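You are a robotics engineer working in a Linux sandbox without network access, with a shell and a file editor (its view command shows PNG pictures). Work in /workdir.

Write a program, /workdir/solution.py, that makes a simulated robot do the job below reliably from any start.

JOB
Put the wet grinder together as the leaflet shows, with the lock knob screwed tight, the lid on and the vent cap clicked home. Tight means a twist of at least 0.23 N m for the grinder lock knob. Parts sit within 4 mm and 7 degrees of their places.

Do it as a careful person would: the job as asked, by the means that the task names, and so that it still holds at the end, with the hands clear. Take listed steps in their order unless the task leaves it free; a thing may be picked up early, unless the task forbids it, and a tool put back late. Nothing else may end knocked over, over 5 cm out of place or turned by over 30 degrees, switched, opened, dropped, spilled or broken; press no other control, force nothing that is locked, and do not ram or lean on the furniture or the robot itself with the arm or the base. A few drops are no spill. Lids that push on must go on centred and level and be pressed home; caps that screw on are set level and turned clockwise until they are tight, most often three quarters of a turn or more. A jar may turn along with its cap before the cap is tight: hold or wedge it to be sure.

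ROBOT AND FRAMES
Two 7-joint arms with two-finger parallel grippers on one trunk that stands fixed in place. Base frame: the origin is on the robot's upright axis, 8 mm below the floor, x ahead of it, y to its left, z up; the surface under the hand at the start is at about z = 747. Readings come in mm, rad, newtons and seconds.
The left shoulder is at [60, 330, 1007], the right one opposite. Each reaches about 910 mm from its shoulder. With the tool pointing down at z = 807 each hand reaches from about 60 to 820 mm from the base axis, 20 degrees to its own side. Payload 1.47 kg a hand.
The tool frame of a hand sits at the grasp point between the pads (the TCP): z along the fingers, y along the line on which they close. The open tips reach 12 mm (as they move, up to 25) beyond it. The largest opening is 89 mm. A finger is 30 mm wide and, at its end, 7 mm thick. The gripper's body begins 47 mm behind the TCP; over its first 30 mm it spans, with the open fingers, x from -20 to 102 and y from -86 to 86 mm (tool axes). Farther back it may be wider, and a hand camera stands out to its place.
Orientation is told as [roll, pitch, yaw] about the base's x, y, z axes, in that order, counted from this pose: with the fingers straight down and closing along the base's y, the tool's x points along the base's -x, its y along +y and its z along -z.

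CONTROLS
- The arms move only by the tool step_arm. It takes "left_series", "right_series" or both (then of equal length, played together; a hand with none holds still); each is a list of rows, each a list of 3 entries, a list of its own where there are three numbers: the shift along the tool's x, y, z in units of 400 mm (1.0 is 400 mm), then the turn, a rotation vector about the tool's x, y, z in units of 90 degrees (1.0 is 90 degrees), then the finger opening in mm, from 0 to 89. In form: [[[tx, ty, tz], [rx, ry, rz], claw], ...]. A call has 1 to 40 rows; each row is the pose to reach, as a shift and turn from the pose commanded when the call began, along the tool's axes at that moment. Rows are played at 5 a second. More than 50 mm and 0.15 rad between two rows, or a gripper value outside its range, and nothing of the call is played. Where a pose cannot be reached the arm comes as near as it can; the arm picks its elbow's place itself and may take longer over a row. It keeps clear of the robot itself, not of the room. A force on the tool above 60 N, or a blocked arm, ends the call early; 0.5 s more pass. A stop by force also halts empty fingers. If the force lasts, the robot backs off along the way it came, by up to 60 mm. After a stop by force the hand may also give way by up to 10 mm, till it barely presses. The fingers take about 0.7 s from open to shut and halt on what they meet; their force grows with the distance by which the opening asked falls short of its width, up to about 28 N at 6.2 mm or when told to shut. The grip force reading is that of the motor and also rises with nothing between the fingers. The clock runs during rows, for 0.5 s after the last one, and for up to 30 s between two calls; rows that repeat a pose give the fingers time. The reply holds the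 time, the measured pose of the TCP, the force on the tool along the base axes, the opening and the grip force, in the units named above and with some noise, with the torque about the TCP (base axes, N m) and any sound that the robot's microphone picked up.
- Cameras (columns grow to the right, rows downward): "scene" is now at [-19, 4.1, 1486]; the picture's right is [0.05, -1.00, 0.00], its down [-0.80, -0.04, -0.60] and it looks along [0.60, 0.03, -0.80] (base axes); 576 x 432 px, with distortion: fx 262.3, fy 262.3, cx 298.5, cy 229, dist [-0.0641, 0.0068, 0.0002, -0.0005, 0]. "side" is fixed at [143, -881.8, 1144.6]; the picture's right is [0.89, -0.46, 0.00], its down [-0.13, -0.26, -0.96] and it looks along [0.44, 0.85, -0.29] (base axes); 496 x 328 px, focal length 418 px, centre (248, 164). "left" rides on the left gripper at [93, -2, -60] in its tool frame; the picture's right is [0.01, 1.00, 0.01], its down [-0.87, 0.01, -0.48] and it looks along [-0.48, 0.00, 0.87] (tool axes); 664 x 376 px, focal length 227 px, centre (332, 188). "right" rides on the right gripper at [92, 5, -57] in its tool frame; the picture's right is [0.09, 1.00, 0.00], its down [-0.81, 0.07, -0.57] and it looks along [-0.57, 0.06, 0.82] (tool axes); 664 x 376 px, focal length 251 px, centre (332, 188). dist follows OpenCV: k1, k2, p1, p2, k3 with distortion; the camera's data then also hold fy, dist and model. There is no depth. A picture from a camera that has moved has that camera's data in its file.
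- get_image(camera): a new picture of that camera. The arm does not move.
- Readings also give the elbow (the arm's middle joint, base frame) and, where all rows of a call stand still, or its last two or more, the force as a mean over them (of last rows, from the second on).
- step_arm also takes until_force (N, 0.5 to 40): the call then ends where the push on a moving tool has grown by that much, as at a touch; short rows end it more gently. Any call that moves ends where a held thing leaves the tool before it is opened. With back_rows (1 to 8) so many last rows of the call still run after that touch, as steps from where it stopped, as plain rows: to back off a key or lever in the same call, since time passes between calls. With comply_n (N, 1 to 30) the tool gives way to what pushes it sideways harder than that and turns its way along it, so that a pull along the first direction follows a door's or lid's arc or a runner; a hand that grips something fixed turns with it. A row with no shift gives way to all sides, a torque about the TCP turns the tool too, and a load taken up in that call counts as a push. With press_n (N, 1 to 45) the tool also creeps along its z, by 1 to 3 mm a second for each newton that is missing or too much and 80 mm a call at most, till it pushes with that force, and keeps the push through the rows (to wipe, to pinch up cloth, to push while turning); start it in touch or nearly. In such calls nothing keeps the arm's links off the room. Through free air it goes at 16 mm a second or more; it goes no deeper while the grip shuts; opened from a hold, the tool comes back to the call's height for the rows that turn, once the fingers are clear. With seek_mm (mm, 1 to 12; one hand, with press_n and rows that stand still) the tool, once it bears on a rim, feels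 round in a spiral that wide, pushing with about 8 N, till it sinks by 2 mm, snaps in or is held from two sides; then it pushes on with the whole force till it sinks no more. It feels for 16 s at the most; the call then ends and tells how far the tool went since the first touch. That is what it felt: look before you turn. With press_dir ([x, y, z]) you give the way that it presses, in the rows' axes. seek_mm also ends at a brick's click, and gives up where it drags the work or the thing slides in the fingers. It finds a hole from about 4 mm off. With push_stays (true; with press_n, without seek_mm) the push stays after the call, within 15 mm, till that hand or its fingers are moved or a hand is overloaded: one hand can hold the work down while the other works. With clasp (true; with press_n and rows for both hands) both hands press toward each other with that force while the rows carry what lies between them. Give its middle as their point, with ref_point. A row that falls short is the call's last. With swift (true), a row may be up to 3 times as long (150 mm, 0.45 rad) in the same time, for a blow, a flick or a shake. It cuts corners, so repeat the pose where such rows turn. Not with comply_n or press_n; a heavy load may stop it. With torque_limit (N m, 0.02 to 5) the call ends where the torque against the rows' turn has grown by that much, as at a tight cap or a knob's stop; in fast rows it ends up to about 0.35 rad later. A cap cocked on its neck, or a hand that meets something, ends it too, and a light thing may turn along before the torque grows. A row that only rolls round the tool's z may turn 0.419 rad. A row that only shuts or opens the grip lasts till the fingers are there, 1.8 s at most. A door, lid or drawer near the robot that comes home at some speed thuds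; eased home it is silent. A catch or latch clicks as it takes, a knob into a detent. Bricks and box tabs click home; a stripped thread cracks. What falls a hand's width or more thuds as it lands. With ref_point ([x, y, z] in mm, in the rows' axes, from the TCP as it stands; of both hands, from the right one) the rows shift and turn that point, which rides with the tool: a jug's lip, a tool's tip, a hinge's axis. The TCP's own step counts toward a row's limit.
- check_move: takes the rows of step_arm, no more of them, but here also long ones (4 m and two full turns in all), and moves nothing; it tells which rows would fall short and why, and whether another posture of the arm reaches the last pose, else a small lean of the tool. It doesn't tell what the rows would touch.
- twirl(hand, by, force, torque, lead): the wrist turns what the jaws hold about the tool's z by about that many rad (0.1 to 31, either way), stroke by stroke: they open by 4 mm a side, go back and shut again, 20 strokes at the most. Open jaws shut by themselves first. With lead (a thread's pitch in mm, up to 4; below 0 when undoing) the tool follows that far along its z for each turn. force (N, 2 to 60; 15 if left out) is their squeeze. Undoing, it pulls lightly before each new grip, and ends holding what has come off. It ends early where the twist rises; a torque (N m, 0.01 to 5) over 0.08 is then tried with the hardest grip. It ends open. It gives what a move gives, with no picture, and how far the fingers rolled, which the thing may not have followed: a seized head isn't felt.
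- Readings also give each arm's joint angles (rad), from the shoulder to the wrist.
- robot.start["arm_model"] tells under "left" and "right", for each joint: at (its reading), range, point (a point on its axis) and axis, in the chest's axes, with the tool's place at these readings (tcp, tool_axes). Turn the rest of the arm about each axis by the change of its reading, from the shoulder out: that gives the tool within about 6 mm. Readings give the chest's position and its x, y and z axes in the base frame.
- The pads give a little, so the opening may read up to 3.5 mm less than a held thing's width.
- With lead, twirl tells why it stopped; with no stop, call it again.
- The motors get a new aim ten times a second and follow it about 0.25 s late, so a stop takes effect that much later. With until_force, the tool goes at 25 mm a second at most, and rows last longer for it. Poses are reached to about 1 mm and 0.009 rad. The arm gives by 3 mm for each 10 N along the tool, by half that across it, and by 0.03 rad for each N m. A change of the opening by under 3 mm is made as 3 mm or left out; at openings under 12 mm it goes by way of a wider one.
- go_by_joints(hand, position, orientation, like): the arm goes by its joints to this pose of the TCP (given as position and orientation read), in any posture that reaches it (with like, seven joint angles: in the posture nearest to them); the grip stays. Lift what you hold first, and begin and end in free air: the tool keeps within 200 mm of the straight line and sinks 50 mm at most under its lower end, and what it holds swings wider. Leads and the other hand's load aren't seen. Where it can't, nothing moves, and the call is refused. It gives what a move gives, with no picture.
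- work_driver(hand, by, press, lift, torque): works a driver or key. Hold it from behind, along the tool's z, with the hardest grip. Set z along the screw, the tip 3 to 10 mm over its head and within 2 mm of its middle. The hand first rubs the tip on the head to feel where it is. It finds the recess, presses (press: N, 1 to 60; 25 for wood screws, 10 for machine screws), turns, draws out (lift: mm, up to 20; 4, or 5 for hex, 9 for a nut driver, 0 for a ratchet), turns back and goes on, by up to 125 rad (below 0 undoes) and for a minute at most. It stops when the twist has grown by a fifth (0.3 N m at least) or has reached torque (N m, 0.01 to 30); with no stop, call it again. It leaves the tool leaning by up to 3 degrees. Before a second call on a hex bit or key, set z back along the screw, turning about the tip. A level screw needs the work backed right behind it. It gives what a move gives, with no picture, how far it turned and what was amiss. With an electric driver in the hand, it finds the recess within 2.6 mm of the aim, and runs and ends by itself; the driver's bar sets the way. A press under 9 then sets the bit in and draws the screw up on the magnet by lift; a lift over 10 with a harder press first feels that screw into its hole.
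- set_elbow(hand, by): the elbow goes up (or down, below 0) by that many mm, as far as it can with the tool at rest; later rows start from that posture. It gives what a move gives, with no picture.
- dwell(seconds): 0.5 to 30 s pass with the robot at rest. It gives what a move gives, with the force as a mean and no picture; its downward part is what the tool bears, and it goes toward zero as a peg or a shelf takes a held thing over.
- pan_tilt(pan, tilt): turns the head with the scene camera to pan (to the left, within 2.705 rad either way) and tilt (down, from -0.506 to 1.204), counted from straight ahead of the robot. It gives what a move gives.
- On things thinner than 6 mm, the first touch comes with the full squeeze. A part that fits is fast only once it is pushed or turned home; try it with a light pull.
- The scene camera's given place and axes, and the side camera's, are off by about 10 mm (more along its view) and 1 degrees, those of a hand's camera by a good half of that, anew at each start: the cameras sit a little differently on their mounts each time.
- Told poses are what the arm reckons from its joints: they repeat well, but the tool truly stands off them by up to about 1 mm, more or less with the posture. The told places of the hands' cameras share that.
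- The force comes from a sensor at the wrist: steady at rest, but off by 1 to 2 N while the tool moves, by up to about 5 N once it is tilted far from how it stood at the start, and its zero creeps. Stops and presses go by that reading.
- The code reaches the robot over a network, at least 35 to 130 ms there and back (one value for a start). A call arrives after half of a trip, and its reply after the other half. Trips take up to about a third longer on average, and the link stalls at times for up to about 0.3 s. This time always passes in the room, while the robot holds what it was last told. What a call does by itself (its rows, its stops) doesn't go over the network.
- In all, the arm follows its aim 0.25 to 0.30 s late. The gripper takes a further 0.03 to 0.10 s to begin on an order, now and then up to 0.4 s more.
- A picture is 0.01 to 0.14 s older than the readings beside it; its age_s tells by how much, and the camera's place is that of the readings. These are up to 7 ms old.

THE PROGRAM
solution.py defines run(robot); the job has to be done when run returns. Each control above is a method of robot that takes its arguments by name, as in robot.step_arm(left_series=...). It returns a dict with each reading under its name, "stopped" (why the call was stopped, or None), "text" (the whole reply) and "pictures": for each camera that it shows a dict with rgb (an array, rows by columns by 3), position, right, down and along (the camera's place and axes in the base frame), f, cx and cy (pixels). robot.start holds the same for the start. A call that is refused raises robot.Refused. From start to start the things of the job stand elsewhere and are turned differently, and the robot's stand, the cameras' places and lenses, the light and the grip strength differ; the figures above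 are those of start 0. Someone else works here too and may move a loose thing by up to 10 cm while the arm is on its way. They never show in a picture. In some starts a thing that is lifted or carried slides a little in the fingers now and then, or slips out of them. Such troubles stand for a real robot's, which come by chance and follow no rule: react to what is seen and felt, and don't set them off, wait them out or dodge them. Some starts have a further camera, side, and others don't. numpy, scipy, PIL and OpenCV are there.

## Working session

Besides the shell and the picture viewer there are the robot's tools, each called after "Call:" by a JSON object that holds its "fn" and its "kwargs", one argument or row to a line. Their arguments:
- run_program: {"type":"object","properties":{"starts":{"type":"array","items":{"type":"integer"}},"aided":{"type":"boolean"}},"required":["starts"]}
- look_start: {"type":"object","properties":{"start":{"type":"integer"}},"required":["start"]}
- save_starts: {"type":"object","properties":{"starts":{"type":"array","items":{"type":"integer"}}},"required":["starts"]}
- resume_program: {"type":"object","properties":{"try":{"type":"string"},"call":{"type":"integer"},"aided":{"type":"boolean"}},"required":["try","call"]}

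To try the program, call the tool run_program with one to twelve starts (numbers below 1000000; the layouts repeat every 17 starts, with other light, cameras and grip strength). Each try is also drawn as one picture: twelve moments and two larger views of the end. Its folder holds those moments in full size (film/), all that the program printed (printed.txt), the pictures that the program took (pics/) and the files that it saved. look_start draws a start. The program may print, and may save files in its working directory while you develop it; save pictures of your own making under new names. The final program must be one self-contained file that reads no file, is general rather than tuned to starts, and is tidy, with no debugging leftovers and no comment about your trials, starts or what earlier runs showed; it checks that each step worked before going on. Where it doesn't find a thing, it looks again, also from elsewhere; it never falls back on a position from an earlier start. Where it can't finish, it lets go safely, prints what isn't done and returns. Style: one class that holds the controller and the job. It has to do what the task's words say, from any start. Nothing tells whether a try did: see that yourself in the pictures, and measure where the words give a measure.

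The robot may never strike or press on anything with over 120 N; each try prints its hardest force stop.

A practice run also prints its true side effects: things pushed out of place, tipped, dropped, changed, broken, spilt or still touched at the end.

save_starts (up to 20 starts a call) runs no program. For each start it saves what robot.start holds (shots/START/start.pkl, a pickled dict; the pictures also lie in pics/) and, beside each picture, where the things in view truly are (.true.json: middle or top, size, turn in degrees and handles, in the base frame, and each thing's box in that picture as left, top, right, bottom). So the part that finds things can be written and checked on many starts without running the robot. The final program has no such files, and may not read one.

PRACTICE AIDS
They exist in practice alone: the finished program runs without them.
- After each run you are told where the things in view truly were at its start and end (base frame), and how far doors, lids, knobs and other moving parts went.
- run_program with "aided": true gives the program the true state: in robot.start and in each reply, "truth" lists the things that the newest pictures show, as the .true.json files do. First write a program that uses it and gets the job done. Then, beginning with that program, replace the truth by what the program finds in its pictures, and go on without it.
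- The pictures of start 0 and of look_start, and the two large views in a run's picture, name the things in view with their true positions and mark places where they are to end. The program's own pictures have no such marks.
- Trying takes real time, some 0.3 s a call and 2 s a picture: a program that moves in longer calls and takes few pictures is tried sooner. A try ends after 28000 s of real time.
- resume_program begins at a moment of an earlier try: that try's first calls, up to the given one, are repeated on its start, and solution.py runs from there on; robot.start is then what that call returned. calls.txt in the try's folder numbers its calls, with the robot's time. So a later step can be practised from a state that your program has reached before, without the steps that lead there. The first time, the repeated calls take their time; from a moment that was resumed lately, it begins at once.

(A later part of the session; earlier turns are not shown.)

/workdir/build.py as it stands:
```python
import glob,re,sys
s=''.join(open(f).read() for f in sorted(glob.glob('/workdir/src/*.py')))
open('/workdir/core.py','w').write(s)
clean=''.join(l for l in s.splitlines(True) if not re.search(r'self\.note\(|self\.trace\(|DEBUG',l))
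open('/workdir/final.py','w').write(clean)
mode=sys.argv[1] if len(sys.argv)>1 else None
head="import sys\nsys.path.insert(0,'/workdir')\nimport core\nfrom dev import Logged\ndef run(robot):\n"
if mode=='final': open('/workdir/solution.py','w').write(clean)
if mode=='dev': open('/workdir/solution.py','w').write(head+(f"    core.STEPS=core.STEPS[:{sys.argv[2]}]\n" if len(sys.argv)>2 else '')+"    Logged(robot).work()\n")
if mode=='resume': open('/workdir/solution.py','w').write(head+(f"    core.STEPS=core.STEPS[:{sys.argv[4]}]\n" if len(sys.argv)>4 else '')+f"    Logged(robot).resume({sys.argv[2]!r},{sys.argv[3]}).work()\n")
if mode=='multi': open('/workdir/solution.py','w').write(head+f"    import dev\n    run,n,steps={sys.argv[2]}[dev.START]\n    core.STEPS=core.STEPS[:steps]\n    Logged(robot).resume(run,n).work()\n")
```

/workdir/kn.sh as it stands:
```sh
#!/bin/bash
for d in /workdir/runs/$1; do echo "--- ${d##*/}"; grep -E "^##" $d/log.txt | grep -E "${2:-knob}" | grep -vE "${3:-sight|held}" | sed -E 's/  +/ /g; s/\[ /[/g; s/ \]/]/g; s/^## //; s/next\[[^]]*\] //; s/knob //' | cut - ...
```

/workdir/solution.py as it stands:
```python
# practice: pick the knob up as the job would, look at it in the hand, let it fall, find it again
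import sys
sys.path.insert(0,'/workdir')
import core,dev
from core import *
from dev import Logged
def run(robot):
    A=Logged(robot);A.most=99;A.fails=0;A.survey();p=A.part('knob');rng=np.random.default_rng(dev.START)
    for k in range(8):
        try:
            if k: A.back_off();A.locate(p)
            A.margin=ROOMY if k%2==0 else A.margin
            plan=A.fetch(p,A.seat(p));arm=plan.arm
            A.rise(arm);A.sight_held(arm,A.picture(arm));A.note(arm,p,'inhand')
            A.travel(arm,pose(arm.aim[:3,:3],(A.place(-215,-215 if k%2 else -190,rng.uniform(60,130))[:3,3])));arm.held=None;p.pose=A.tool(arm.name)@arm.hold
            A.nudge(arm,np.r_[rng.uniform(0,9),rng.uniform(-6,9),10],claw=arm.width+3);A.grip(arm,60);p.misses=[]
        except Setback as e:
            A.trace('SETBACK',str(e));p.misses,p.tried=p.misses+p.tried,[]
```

```bash
cd /workdir && sed -n 1,316p src/e_job.py
```

```text
    # Choosing a grasp

    def part(self, kind):
        return next(part for part in self.parts if part.kind == kind)

    def loose(self, kind):
        return [part for part in self.parts if part.kind == kind and not part.done]

    def twins(self, part):
        return [twin for twin in self.loose(part.kind) if twin is not part and twin.pose is not None]

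    def seat(self, part, slot=None):
        """The pose of a part once it is mounted, in its own slot of the holder or in another."""
        height, slot = KINDS[part.kind].seat, part.slot if slot is None else slot
        if part.kind in SLOTS:
            radius = {"stone": 46.5, "wiper": 48.4}[part.kind] * self.scale
            holder = self.part("holder").pose
            return shift(*holder[:2, 3], self.level(height)) @ turn("z", heading(holder) + slot + 90) @ shift(-radius)
        return self.place(y=SOCKET_Y if part.kind == "vent" else 0, z=height) @ turn("z", 90)

    def seated(self, part):
        return mismatch(part.kind, part.pose, self.seat(part)) < 3

    def options(self, arm, part, frame, holds, rise, sway=0):
        """For each hold the tool poses that it allows with the part at a frame, and what they cost the arm."""
        solids = self.solids(without=part)
        tools = frame @ symmetries(part.kind) @ np.array([hold.tool for hold in holds])[:, None]
        costs = np.where(tools[..., 2, 2] < -0.35, 0, np.inf)
        sways = np.array([about(frame[:3, 3], angle) for angle in {-sway, sway}])
        for move in (*sways, shift(z=rise)):
            some = np.isfinite(costs)
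            if some.any():
                costs[some] = np.maximum(costs[some], self.strain(arm, move @ tools[some], solids))
        for hand, missed in part.misses:
            costs += (hand == arm.name) * (0.5 + 3 * (np.einsum("...ij,ij", tools[..., :3, :3], missed[:3, :3]) > 2.9))
        return [Record(tools=poses, costs=cost, width=hold.width, solids=solids, sways=sways)
                for poses, cost, hold in zip(tools, costs, holds)]

    def cheapest(self, option, spare, shorts=(0,), bound=np.inf, early=3):
        """The best of an option's tool poses that leaves the hand room: its cost, itself and how far short to stop."""
        best, opening = Record(cost=np.inf), min(option.width + spare, WIDE_OPEN)
        for k in np.argsort(option.costs):
            if option.costs[k] >= min(bound, best.cost):
                break
            raised = np.array([shift(z=short) for short in shorts]) @ option.tools[k]
            room = np.min([self.clearance(sway @ raised, opening, option.solids[THINGS]) for sway in option.sways], 0)
            ground = np.minimum(self.clearance(raised, option.width, option.solids[GROUND]),
                                self.clearance(raised, opening, option.solids[GROUND]))
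            costs = option.costs[k] + early * np.array(shorts) / max(*shorts, 1) + np.maximum(0, 8 - room) ** 2 / 15
            costs[(room < self.margin) | (ground < 0)] = np.inf
            if costs.min() < best.cost:
                best = Record(cost=costs.min(), tool=option.tools[k], short=shorts[costs.argmin()])
        return best

    def plan(self, part, source, target, mounting=True, like=None):
        """The best arm and hold to take a part from one pose to another, or None.

        With like, an earlier plan, only its arm and holds from its side are considered.
        A toppled knob isn't mounted straight away: it would meet its thread askew.
        """
        if mounting and part.kind == "knob" and tilt(source) > 30:
            return None
        spec = KINDS[part.kind]
        rise = (spec.hover - spec.seat) * self.scale if mounting else 50
        sway, shorts = (spec.sway, spec.shorts) if mounting else (0, (0,))
        holds = [hold for hold in grasps(part.kind, self.scale) if not like or hold.side == like.hold.side]
        choices = [(hold.cost + takes.costs.min() + gives.costs.min(), arm, hold, takes, gives)
                   for arm in ([like.arm] if like else self.arms.values())
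                   for hold, takes, gives in zip(holds, self.options(arm, part, source, holds, 50),
                                                 self.options(arm, part, target, holds, rise, sway))]
        best, bound = None, np.inf
        for least, arm, hold, takes, gives in sorted(choices, key=first):
            if least >= bound:
                break
            take = self.cheapest(takes, spec.spare, bound=bound - hold.cost - gives.costs.min())
            if take.cost < np.inf:
                give = self.cheapest(gives, 6, shorts, bound - hold.cost - take.cost, spec.early)
                if hold.cost + take.cost + give.cost < bound:
                    bound = hold.cost + take.cost + give.cost
                    best = Record(cost=bound, arm=arm, hold=hold, take=take, give=give, target=target)
        return best

    def stopover(self, part, seat):
        """A plan that puts a part on a free spot of the board, from where it can be mounted.

        A wiper topples easily, so the same fingers best stay round it: the plan then holds the onward plan.
        """
        if not self.plan(part, shift(z=150) @ seat, seat):
            self.margin = GRAZING
            raise Setback(f"no hand gets the {part.kind} to its place")
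        half, axis = np.array(KINDS[part.kind].half) * self.scale, abs(part.pose[2, :3]).argmax()
        stances = [shift(z=half[2])]
        if axis != 2:
            square = Rotation.align_vectors(UP * np.sign(part.pose[2, axis]), part.pose[:3, axis])[0].as_matrix()
            stances.insert(0, pose(square @ part.pose[:3, :3], half[axis] * UP))
        spots = np.array([self.place(x, y) for x in range(-245, -130, 22) for y in range(-360, 300, 22)])
        places = spots[:, :3, 3] + 2 * UP
        merit = gaps(places, self.solids(without=part)[THINGS], 90.0)
        merit -= 0.1 * np.hypot(places[:, 0] - 430, 0.3 * (places[:, 1] - part.pose[1, 3]))
        for _ in range(5):
            k, found = merit.argmax(), []
            merit[np.linalg.norm(places - places[k], axis=1) < 90] = -np.inf
            for yaw, stance in itertools.product(range(0, 360, 45), stances):
                plan = self.plan(part, part.pose, spots[k] @ turn("z", yaw) @ stance, mounting=False)
                if plan:
                    tippy = part.kind == "wiper" and stance[2, 2] == 1
                    plan.onward = tippy and self.plan(part, plan.target, seat, like=plan)
                    onward = plan.onward or self.plan(part, plan.target, seat)
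                    if onward:
                        found.append((plan.cost + onward.cost + 30 * (tippy and not plan.onward), plan))
            if found:
                return min(found, key=first)[1]
        self.margin = GRAZING
        raise Hemmed(f"there is no hold on the {part.kind}")

    def choose(self, kind):
        """The part for a step, with its slot set.

        Of two alike, one that is at its seat, has toppled or stands outside its cradle goes first.
        """
        parts = [part for part in self.loose(kind) if part.pose is not None] or self.loose(kind)[:1]
        if kind not in SLOTS or parts[0].pose is None:
            return parts[0]
        taken = [part.slot for part in self.parts if part.kind == kind and part.done]
        pairs = [(part, slot) for part in parts for slot in SLOTS[kind] if slot not in taken]
        pairs = [(part, slot) for part, slot in pairs if aside(part.pose, self.seat(part, slot)) < 20] or pairs
        plans = [len(pairs) > 1 and self.plan(part, part.pose, self.seat(part, slot)) for part, slot in pairs]
        costs = np.array([plan.cost if plan else 100.0 for plan in plans])
        cradled = gaps(np.array([part.pose[:3, 3] * (1, 1, 0) for part, _ in pairs]), self.solids()[CRADLES]) < -3
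        costs += 0.9 * costs[::-1] + 5 * cradled
        costs += [30 * part.setbacks - 50 * toppled(kind, part.pose) for part, _ in pairs]
        part, slot = pairs[costs.argmin()]
        part.slot = slot
        return part

    # Feeling the way down

    def press(self, arm, goal, limit, axis, sway):
        """Pushes down to the height of a pose with a limited force. Tells how far the tool sank.

        The tool gives way sideways and sways about an upright axis, which takes the friction off.
        """
        top = height = self.tool(arm.name)[2, 3]
        drift, depth, stalls = arm.aim[:2, 3] - goal[:2, 3], 2.0, 0
        for count in range(40):
            middle = shift(*drift, height - depth - goal[2, 3]) @ goal
            angles = sway * np.array([0.5, 1, 0.3, -0.3, -1, -0.5, 0]) if sway and count else [0, 0]
            played = self.follow(arm, [about(axis, angle) @ middle for angle in angles])
            force = self.reading(arm, "ft_force") - arm.bias
            sunk, height = height - self.tool(arm.name)[2, 3], self.tool(arm.name)[2, 3]
            stalls = stalls + 1 if (force[2] > 0.85 * limit or depth == 23) and sunk < 0.4 else 0
            if not played or height < goal[2, 3] + 0.5 or stalls == 2 or (force[2] < 1.2 and top - height > 1.5):
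                break
            drift = np.clip(drift + np.clip(force[:2] / 8, -1, 1), -4, 4)
            depth = min(depth + min(3 + force[2] / 8, (limit - force[2]) / 1.8), 23,
                        height - goal[2, 3] + 1 + min(force[2], limit) / 1.5)
        self.glide(arm, pose(goal[:3, :3], self.tool(arm.name)[:3, 3]), speed=40)
        return top - height if played else 0

    def search(self, arm, goal):
        """Taps round the spot where the held part is stuck until it sinks. Tells whether it did."""
        stuck = arm.aim
        for x, y, _ in np.vstack([circle(1.0, 0, 6), circle(2.0, 0, 10)]):
            self.glide(arm, shift(x, y, 1.5) @ stuck, speed=10, until_force=6)
            depth = max(goal[2, 3], stuck[2, 3] - 3)
            self.glide(arm, pose(goal[:3, :3], (*arm.aim[:2, 3], depth)), speed=6, until_force=3)
            if self.tool(arm.name)[2, 3] < stuck[2, 3] - 1.3:
                return True
        self.glide(arm, shift(z=1) @ stuck, speed=10, until_force=6)
        return False

    def lower(self, arm, final, short):
        """Lowers the held part, slowly near its gates, to the tool's final pose or so far short of it.

        Tells whether it got far enough to be let go.
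        """
        spec, seat = KINDS[arm.held.kind], final[2, 3]
        gates = [seat + (gate - spec.seat) * self.scale for gate in (*spec.gates, spec.seat)]
        goal = shift(z=short or -8) @ final
        for _ in range(40):
            height = arm.aim[2, 3]
            if height < goal[2, 3] + 0.5:
                return True
            near = [gate - 4 for gate in gates if gate - 3.5 < height <= gate + 3.5]
            end = max([goal[2, 3]] + (near or [gate + 3 for gate in gates if gate + 3.5 < height]))
            if self.glide(arm, pose(goal[:3, :3], (*arm.aim[:2, 3], end)), speed=7 if near else 25, until_force=3):
                continue
            if arm.aim[2, 3] < seat + min(spec.slack, 8) and spec.push <= GENTLE:
                return True
            sunk = self.press(arm, goal, spec.push, (goal @ arm.hold)[:3, 3], spec.sway)
            if arm.aim[2, 3] < seat + (spec.slack if sunk < 1 else min(spec.slack, 8)):
                return True
            if sunk < 1 and not self.search(arm, goal):
                break
        return False

    # Handling

    def seize(self, arm, part, hold):
        """Shuts the fingers on a part."""
        if abs(self.grip(arm, hold.width - 10) - hold.width + 1) > 4.5:
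            raise Setback(f"the fingers missed the {part.kind}")
        arm.held, arm.hold, arm.width = part, inverse(hold.tool), hold.width
        arm.source, self.snapped = arm.aim @ arm.hold, False

    def lift(self, arm):
        self.nudge(arm, 14 * UP, speed=35)
        self.nudge(arm, 40 * UP, speed=100)
        self.note(arm, arm.held, "lifted")

    def release(self, arm):
        """Opens the fingers a little and draws the hand up."""
        part, arm.held = arm.held, None
        if part:
            part.pose = self.tool(arm.name) @ arm.hold
        self.grip(arm, self.reading(arm, "opening") + 7)
        self.nudge(arm, 20 * UP, speed=25, until_force=6)
        self.rise(arm)

    def set_down(self, arm, frame):
        """Stands the held part at a pose on the board or the table."""
        tool = frame @ inverse(arm.hold)
        self.travel(arm, shift(z=45) @ tool)
        if self.glide(arm, shift(z=10) @ tool, speed=25, until_force=3):
            self.glide(arm, shift(z=-8) @ tool, speed=8, until_force=2.5)

    def reach_down(self, arm, part, take):
        """Lowers the open fingers round a part."""
        if not self.glide(arm, shift(z=4) @ take, speed=25, until_force=3):
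            raise Hemmed(f"the fingers met something at the {part.kind}")
        if not self.glide(arm, take, speed=10, until_force=3):
            self.nudge(arm, UP)

    def unmoved(self, arm, part, planned, leeway):
        """Looks at a part from close by. Tells whether it lies about as it was thought to."""
        if not self.sight(part, self.picture(arm)):
            part.decoys.append(part.pose)
            raise Setback(f"the {part.kind} is not where it was")
        part.home, part.decoys = None, []
        return mismatch(part.kind, planned, part.pose) < leeway

    def pick(self, part, seat):
        """Picks a part up for its seat, as it is last seen from close by. Gives the plan."""
        for leeway in (3, 4, 5, 7):
            plan, planned = self.plan(part, part.pose, seat) or self.stopover(part, seat), part.pose
            arm, grasp = plan.arm, inverse(planned) @ plan.take.tool
            part.tried = [(arm.name, plan.take.tool), (arm.name, plan.give.tool)]
            opening = plan.hold.width + KINDS[part.kind].spare
            self.glide(arm, arm.aim, claw=max(opening, 60))
            self.travel(arm, shift(z=50) @ plan.take.tool)
            if self.unmoved(arm, part, planned, leeway):
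                above = shift(z=25) @ unspun(part.kind, part.pose, planned) @ grasp
                self.glide(arm, above, speed=60, claw=opening, wait=1)
                if self.unmoved(arm, part, planned, leeway):
                    self.reach_down(arm, part, unspun(part.kind, part.pose, planned) @ grasp)
                    self.seize(arm, part, plan.hold)
                    self.lift(arm)
                    return plan
            self.rise(arm)
        raise Setback(f"the {part.kind} does not stay in one place")

    def fetch(self, part, seat):
        """Gets a part into a hand in a hold that suits its seat, changing the hold on the board if need be."""
        for _ in range(3):
            if part.kind == "knob" or (part.kind in TOPPLED and toppled(part.kind, part.pose)):
                self.inspect(part)
            plan = self.pick(part, seat)
            if plan.target is seat:
                return plan
            arm = plan.arm
            self.set_down(arm, plan.give.tool @ arm.hold)
            arm.held, part.pose = None, plan.target
            if plan.onward:
                self.grip(arm, plan.hold.width + 4)
                self.glide(arm, plan.onward.take.tool, speed=30, wait=1)
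                self.note(arm, part, "pivoted")
                self.seize(arm, part, plan.onward.hold)
                self.lift(arm)
                return plan.onward
            self.release(arm)
        raise Setback(f"no hold suits the {part.kind}")

    def carry(self, plan):
        """Takes the held part over its seat, with a look at both. Gives the tool's pose with the part seated."""
        arm, kind, holder = plan.arm, plan.arm.held.kind, self.part("holder")
        rise = (KINDS[kind].hover - KINDS[kind].seat) * self.scale
        turned = inverse(plan.target) @ plan.give.tool @ inverse(plan.hold.tool)
        back = -35 * unit(np.cross(UP, plan.give.tool[:3, 1]))
        lookout = self.reachable(arm, [shift(*share * back[:2], rise + more) @ plan.give.tool
                                       for share in (1, 0) for more in (30, 15, 0)])
        self.travel(arm, lookout)
        view = self.picture(arm)
        self.sight_held(arm, view)
        if kind != "drum":
            self.sight_base([view], 4)
        if kind in SLOTS and not self.sight(holder, view, 2 * PLAIN):
            for view in self.looks(arm, (holder.pose[:3, 3], 240, 0, 5)):
                self.sight(holder, view, 2 * PLAIN)
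            self.travel(arm, lookout)
        final = self.seat(arm.held) @ turned @ inverse(arm.hold)
        self.glide(arm, self.reachable(arm, [shift(z=rise + more) @ final for more in (30, 20, 10, 0)]))
        self.glide(arm, shift(z=rise) @ final, speed=80, wait=2)
        arm.bias = self.reading(arm, "ft_force")
        self.note(arm, arm.held, "hover")
        return final

    def put_on(self, part):
        """Fetches a part and lowers it onto its seat. Gives the arm, which still holds it."""
        plan = self.fetch(part, self.seat(part))
        for _ in range(2):
            if self.lower(plan.arm, self.carry(plan), plan.give.short):
                return plan.arm
            self.rise(plan.arm)
        raise Setback(f"the {part.kind} sticks above its place")
```

```bash
cd /workdir && ./kn.sh '046_start52' | head -12; ls runs/047_start52 | head; grep -n -E "^ *[0-9]+ " runs/047_start52/calls.txt | sed -n 40,70p | cut -c1-200; grep -B6 -A3 "SETBACK" runs/047_start52/log.txt | cut -c1-220 | head -40
```

```text
--- 046_start52
42 p11 find w0.66 0.36 [-194.8 -432.7 3.2] t 49.0 err [0.2 -1.9 -1.8] tilt 47
51 p14 find w0.61 0.23 [-194.8 -432. 3.2] t 48.5 err [0.3 -1.1 -1.8] tilt 47
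64 lifted [-195.3 -433.2 55.5] err [-0.4 0.7 -1.2] tilt 44 yaw 8.0
66 inhand [-195.3 -433.7 55.5] err [-0.4 0.1 -0.2] tilt 44 yaw 8.0
80 p20 find w0.57 0.34 [-195.9 -455.5 3.2] t 46.3 err [-0.3 0.5 -1.8] tilt 49
89 p23 find w0.59 0.26 [-196. -455.2 3.2] t 47.7 err [-0.5 0.8 -1.8] tilt 49
106 lifted [-198. -453.5 54.2] err [-0.4 1.6 -1.6] tilt 49 yaw -18.0
108 inhand [-198.1 -454.7 53.7] err [-0.5 1.5 -2.1] tilt 49 yaw -18.0
122 p30 find w0.11 0.09 [-156.7 -310.6 14.5] t 47.2 err [188.3 1270.2 749.] tilt 90
131 p33 find w0.10 0.33 [-151.2 -295.4 14.5] t 47.9 err [195. 1285.7 749.] tilt 90
131 SETBACK there is no hold on the knob
calls.txt
film
film.png
log.txt
pics
printed.txt
shots.pkl
solution.py
state66.pkl
40:40 58.8 s dwell
41:41 58.9 s get_image
42:42 61.1 s go_by_joints
43:43 94.3 s go_by_joints
44:44 95.4 s dwell
45:45 95.5 s get_image
46:46 98.8 s go_by_joints
47:47 99.9 s dwell
48:48 100.0 s get_image
49:49 103.4 s go_by_joints
50:50 104.5 s dwell
51:51 104.6 s get_image
52:52 122.8 s step_arm
53:53 124.6 s go_by_joints
54:54 126.4 s go_by_joints
55:55 127.5 s dwell
56:56 127.6 s get_image
57:57 129.9 s step_arm
58:58 131.0 s dwell
59:59 131.1 s get_image
60:60 132.9 s step_arm
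61:61 133.9 s step_arm
62:62 135.3 s step_arm
63:63 136.3 s step_arm
64:64 137.4 s step_arm
65:65 139.9 s go_by_joints
66:66 141.3 s step_arm
67:67 142.8 s step_arm
68:68 147.6 s go_by_joints
69:69 149.4 s step_arm
70:70 150.5 s dwell
62 135.3 step_ r [ 523.2 -453.   777.9] az 73 lean 1 roll 0 F [-0.8, 0.7, 2.7] [-0.08, -0.01, -0.01] o 35.6 26.8   
63 136.3 step_ r [ 522.7 -453.2  791. ] az 73 lean 1 roll 0 F [-0.1, 0.3, -0.1] [-0.05, -0.01, -0.01] o 35.6 26.0   
64 137.4 step_ r [ 522.3 -452.7  830.7] az 73 lean 1 roll 0 F [-0.5, 0.3, 0.1] [-0.05, -0.07, 0.0] o 35.6 25.8   
## 64 knob lifted [-195.3 -432.3   54.8] err [-0.3 -1.2  0.7] tilt 47 yaw -3.0
65 139.9 go_by r [ 491.5 -228.9  866.7] az 132 lean 50 roll 0 F [-0.3, 0.2, -0.3] [0.02, -0.15, -0.04] o 35.6 25.8   
66 141.3 step_ r [ 491.1 -229.   828.1] az 132 lean 50 roll 0 F [-0.1, 0.5, 0.3] [-0.02, -0.15, 0.0] o 24.8 0.0  stopped in row 3 (right hand): the held thing left the tool; the commanded pose is now the 
## 66 SETBACK the knob slipped out of the fingers
67 142.8 step_ r [ 491.1 -229.4  878.7] az 132 lean 50 roll 0 F [-0.2, 0.1, 0.2] [0.03, -0.15, -0.03] o 24.8 0.1   
68 147.6 go_by r [ 403.1 -197.5  976.7] az -16 lean 27 roll 0 F [-0.5, 0.4, 0.1] [-0.05, -0.03, -0.04] o 24.8 0.1   
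69 149.4 step_ r [ 403.6 -197.4  976.5] az -16 lean 27 roll 0 F [-0.5, 0.2, 0.2] [-0.02, -0.01, -0.02] o 88.8 0.0   
```

```bash
cd /workdir && ls -d runs/045* | tr '\n' ' '; cat opts.txt; python build.py final && awk 'length>120' solution.py; grep -n -E "DEBUG|trace|note\(" solution.py; wc solution.py; timeout 900 python fake.py real 0 2>&1 | tail -8
```

```text
runs/045_start117 runs/045_start119 runs/045_start503 runs/045_start506 runs/045_start507 runs/045_start515 runs/045_start52 runs/045_start521 runs/045_start533 runs/045_start543 runs/045_start544 runs/045_start557 dict(most=8)
 1852 12419 99067 solution.py
0 [660.   6.] ok [] 0 seaL60 couL45+36 druL40 busL40+21 holL40 stoL0 stoR0 wipL5 wipL15 keeR30 sprR28 colR25 knoL25 stroke135 venR10 lidR30
1 of 1
```

```bash
cd /workdir && cp solution.py final_v3.py && python build.py dev && head -c 600 solution.py
```

```text
import sys
sys.path.insert(0,'/workdir')
import core
from dev import Logged
def run(robot):
    Logged(robot).work()
```

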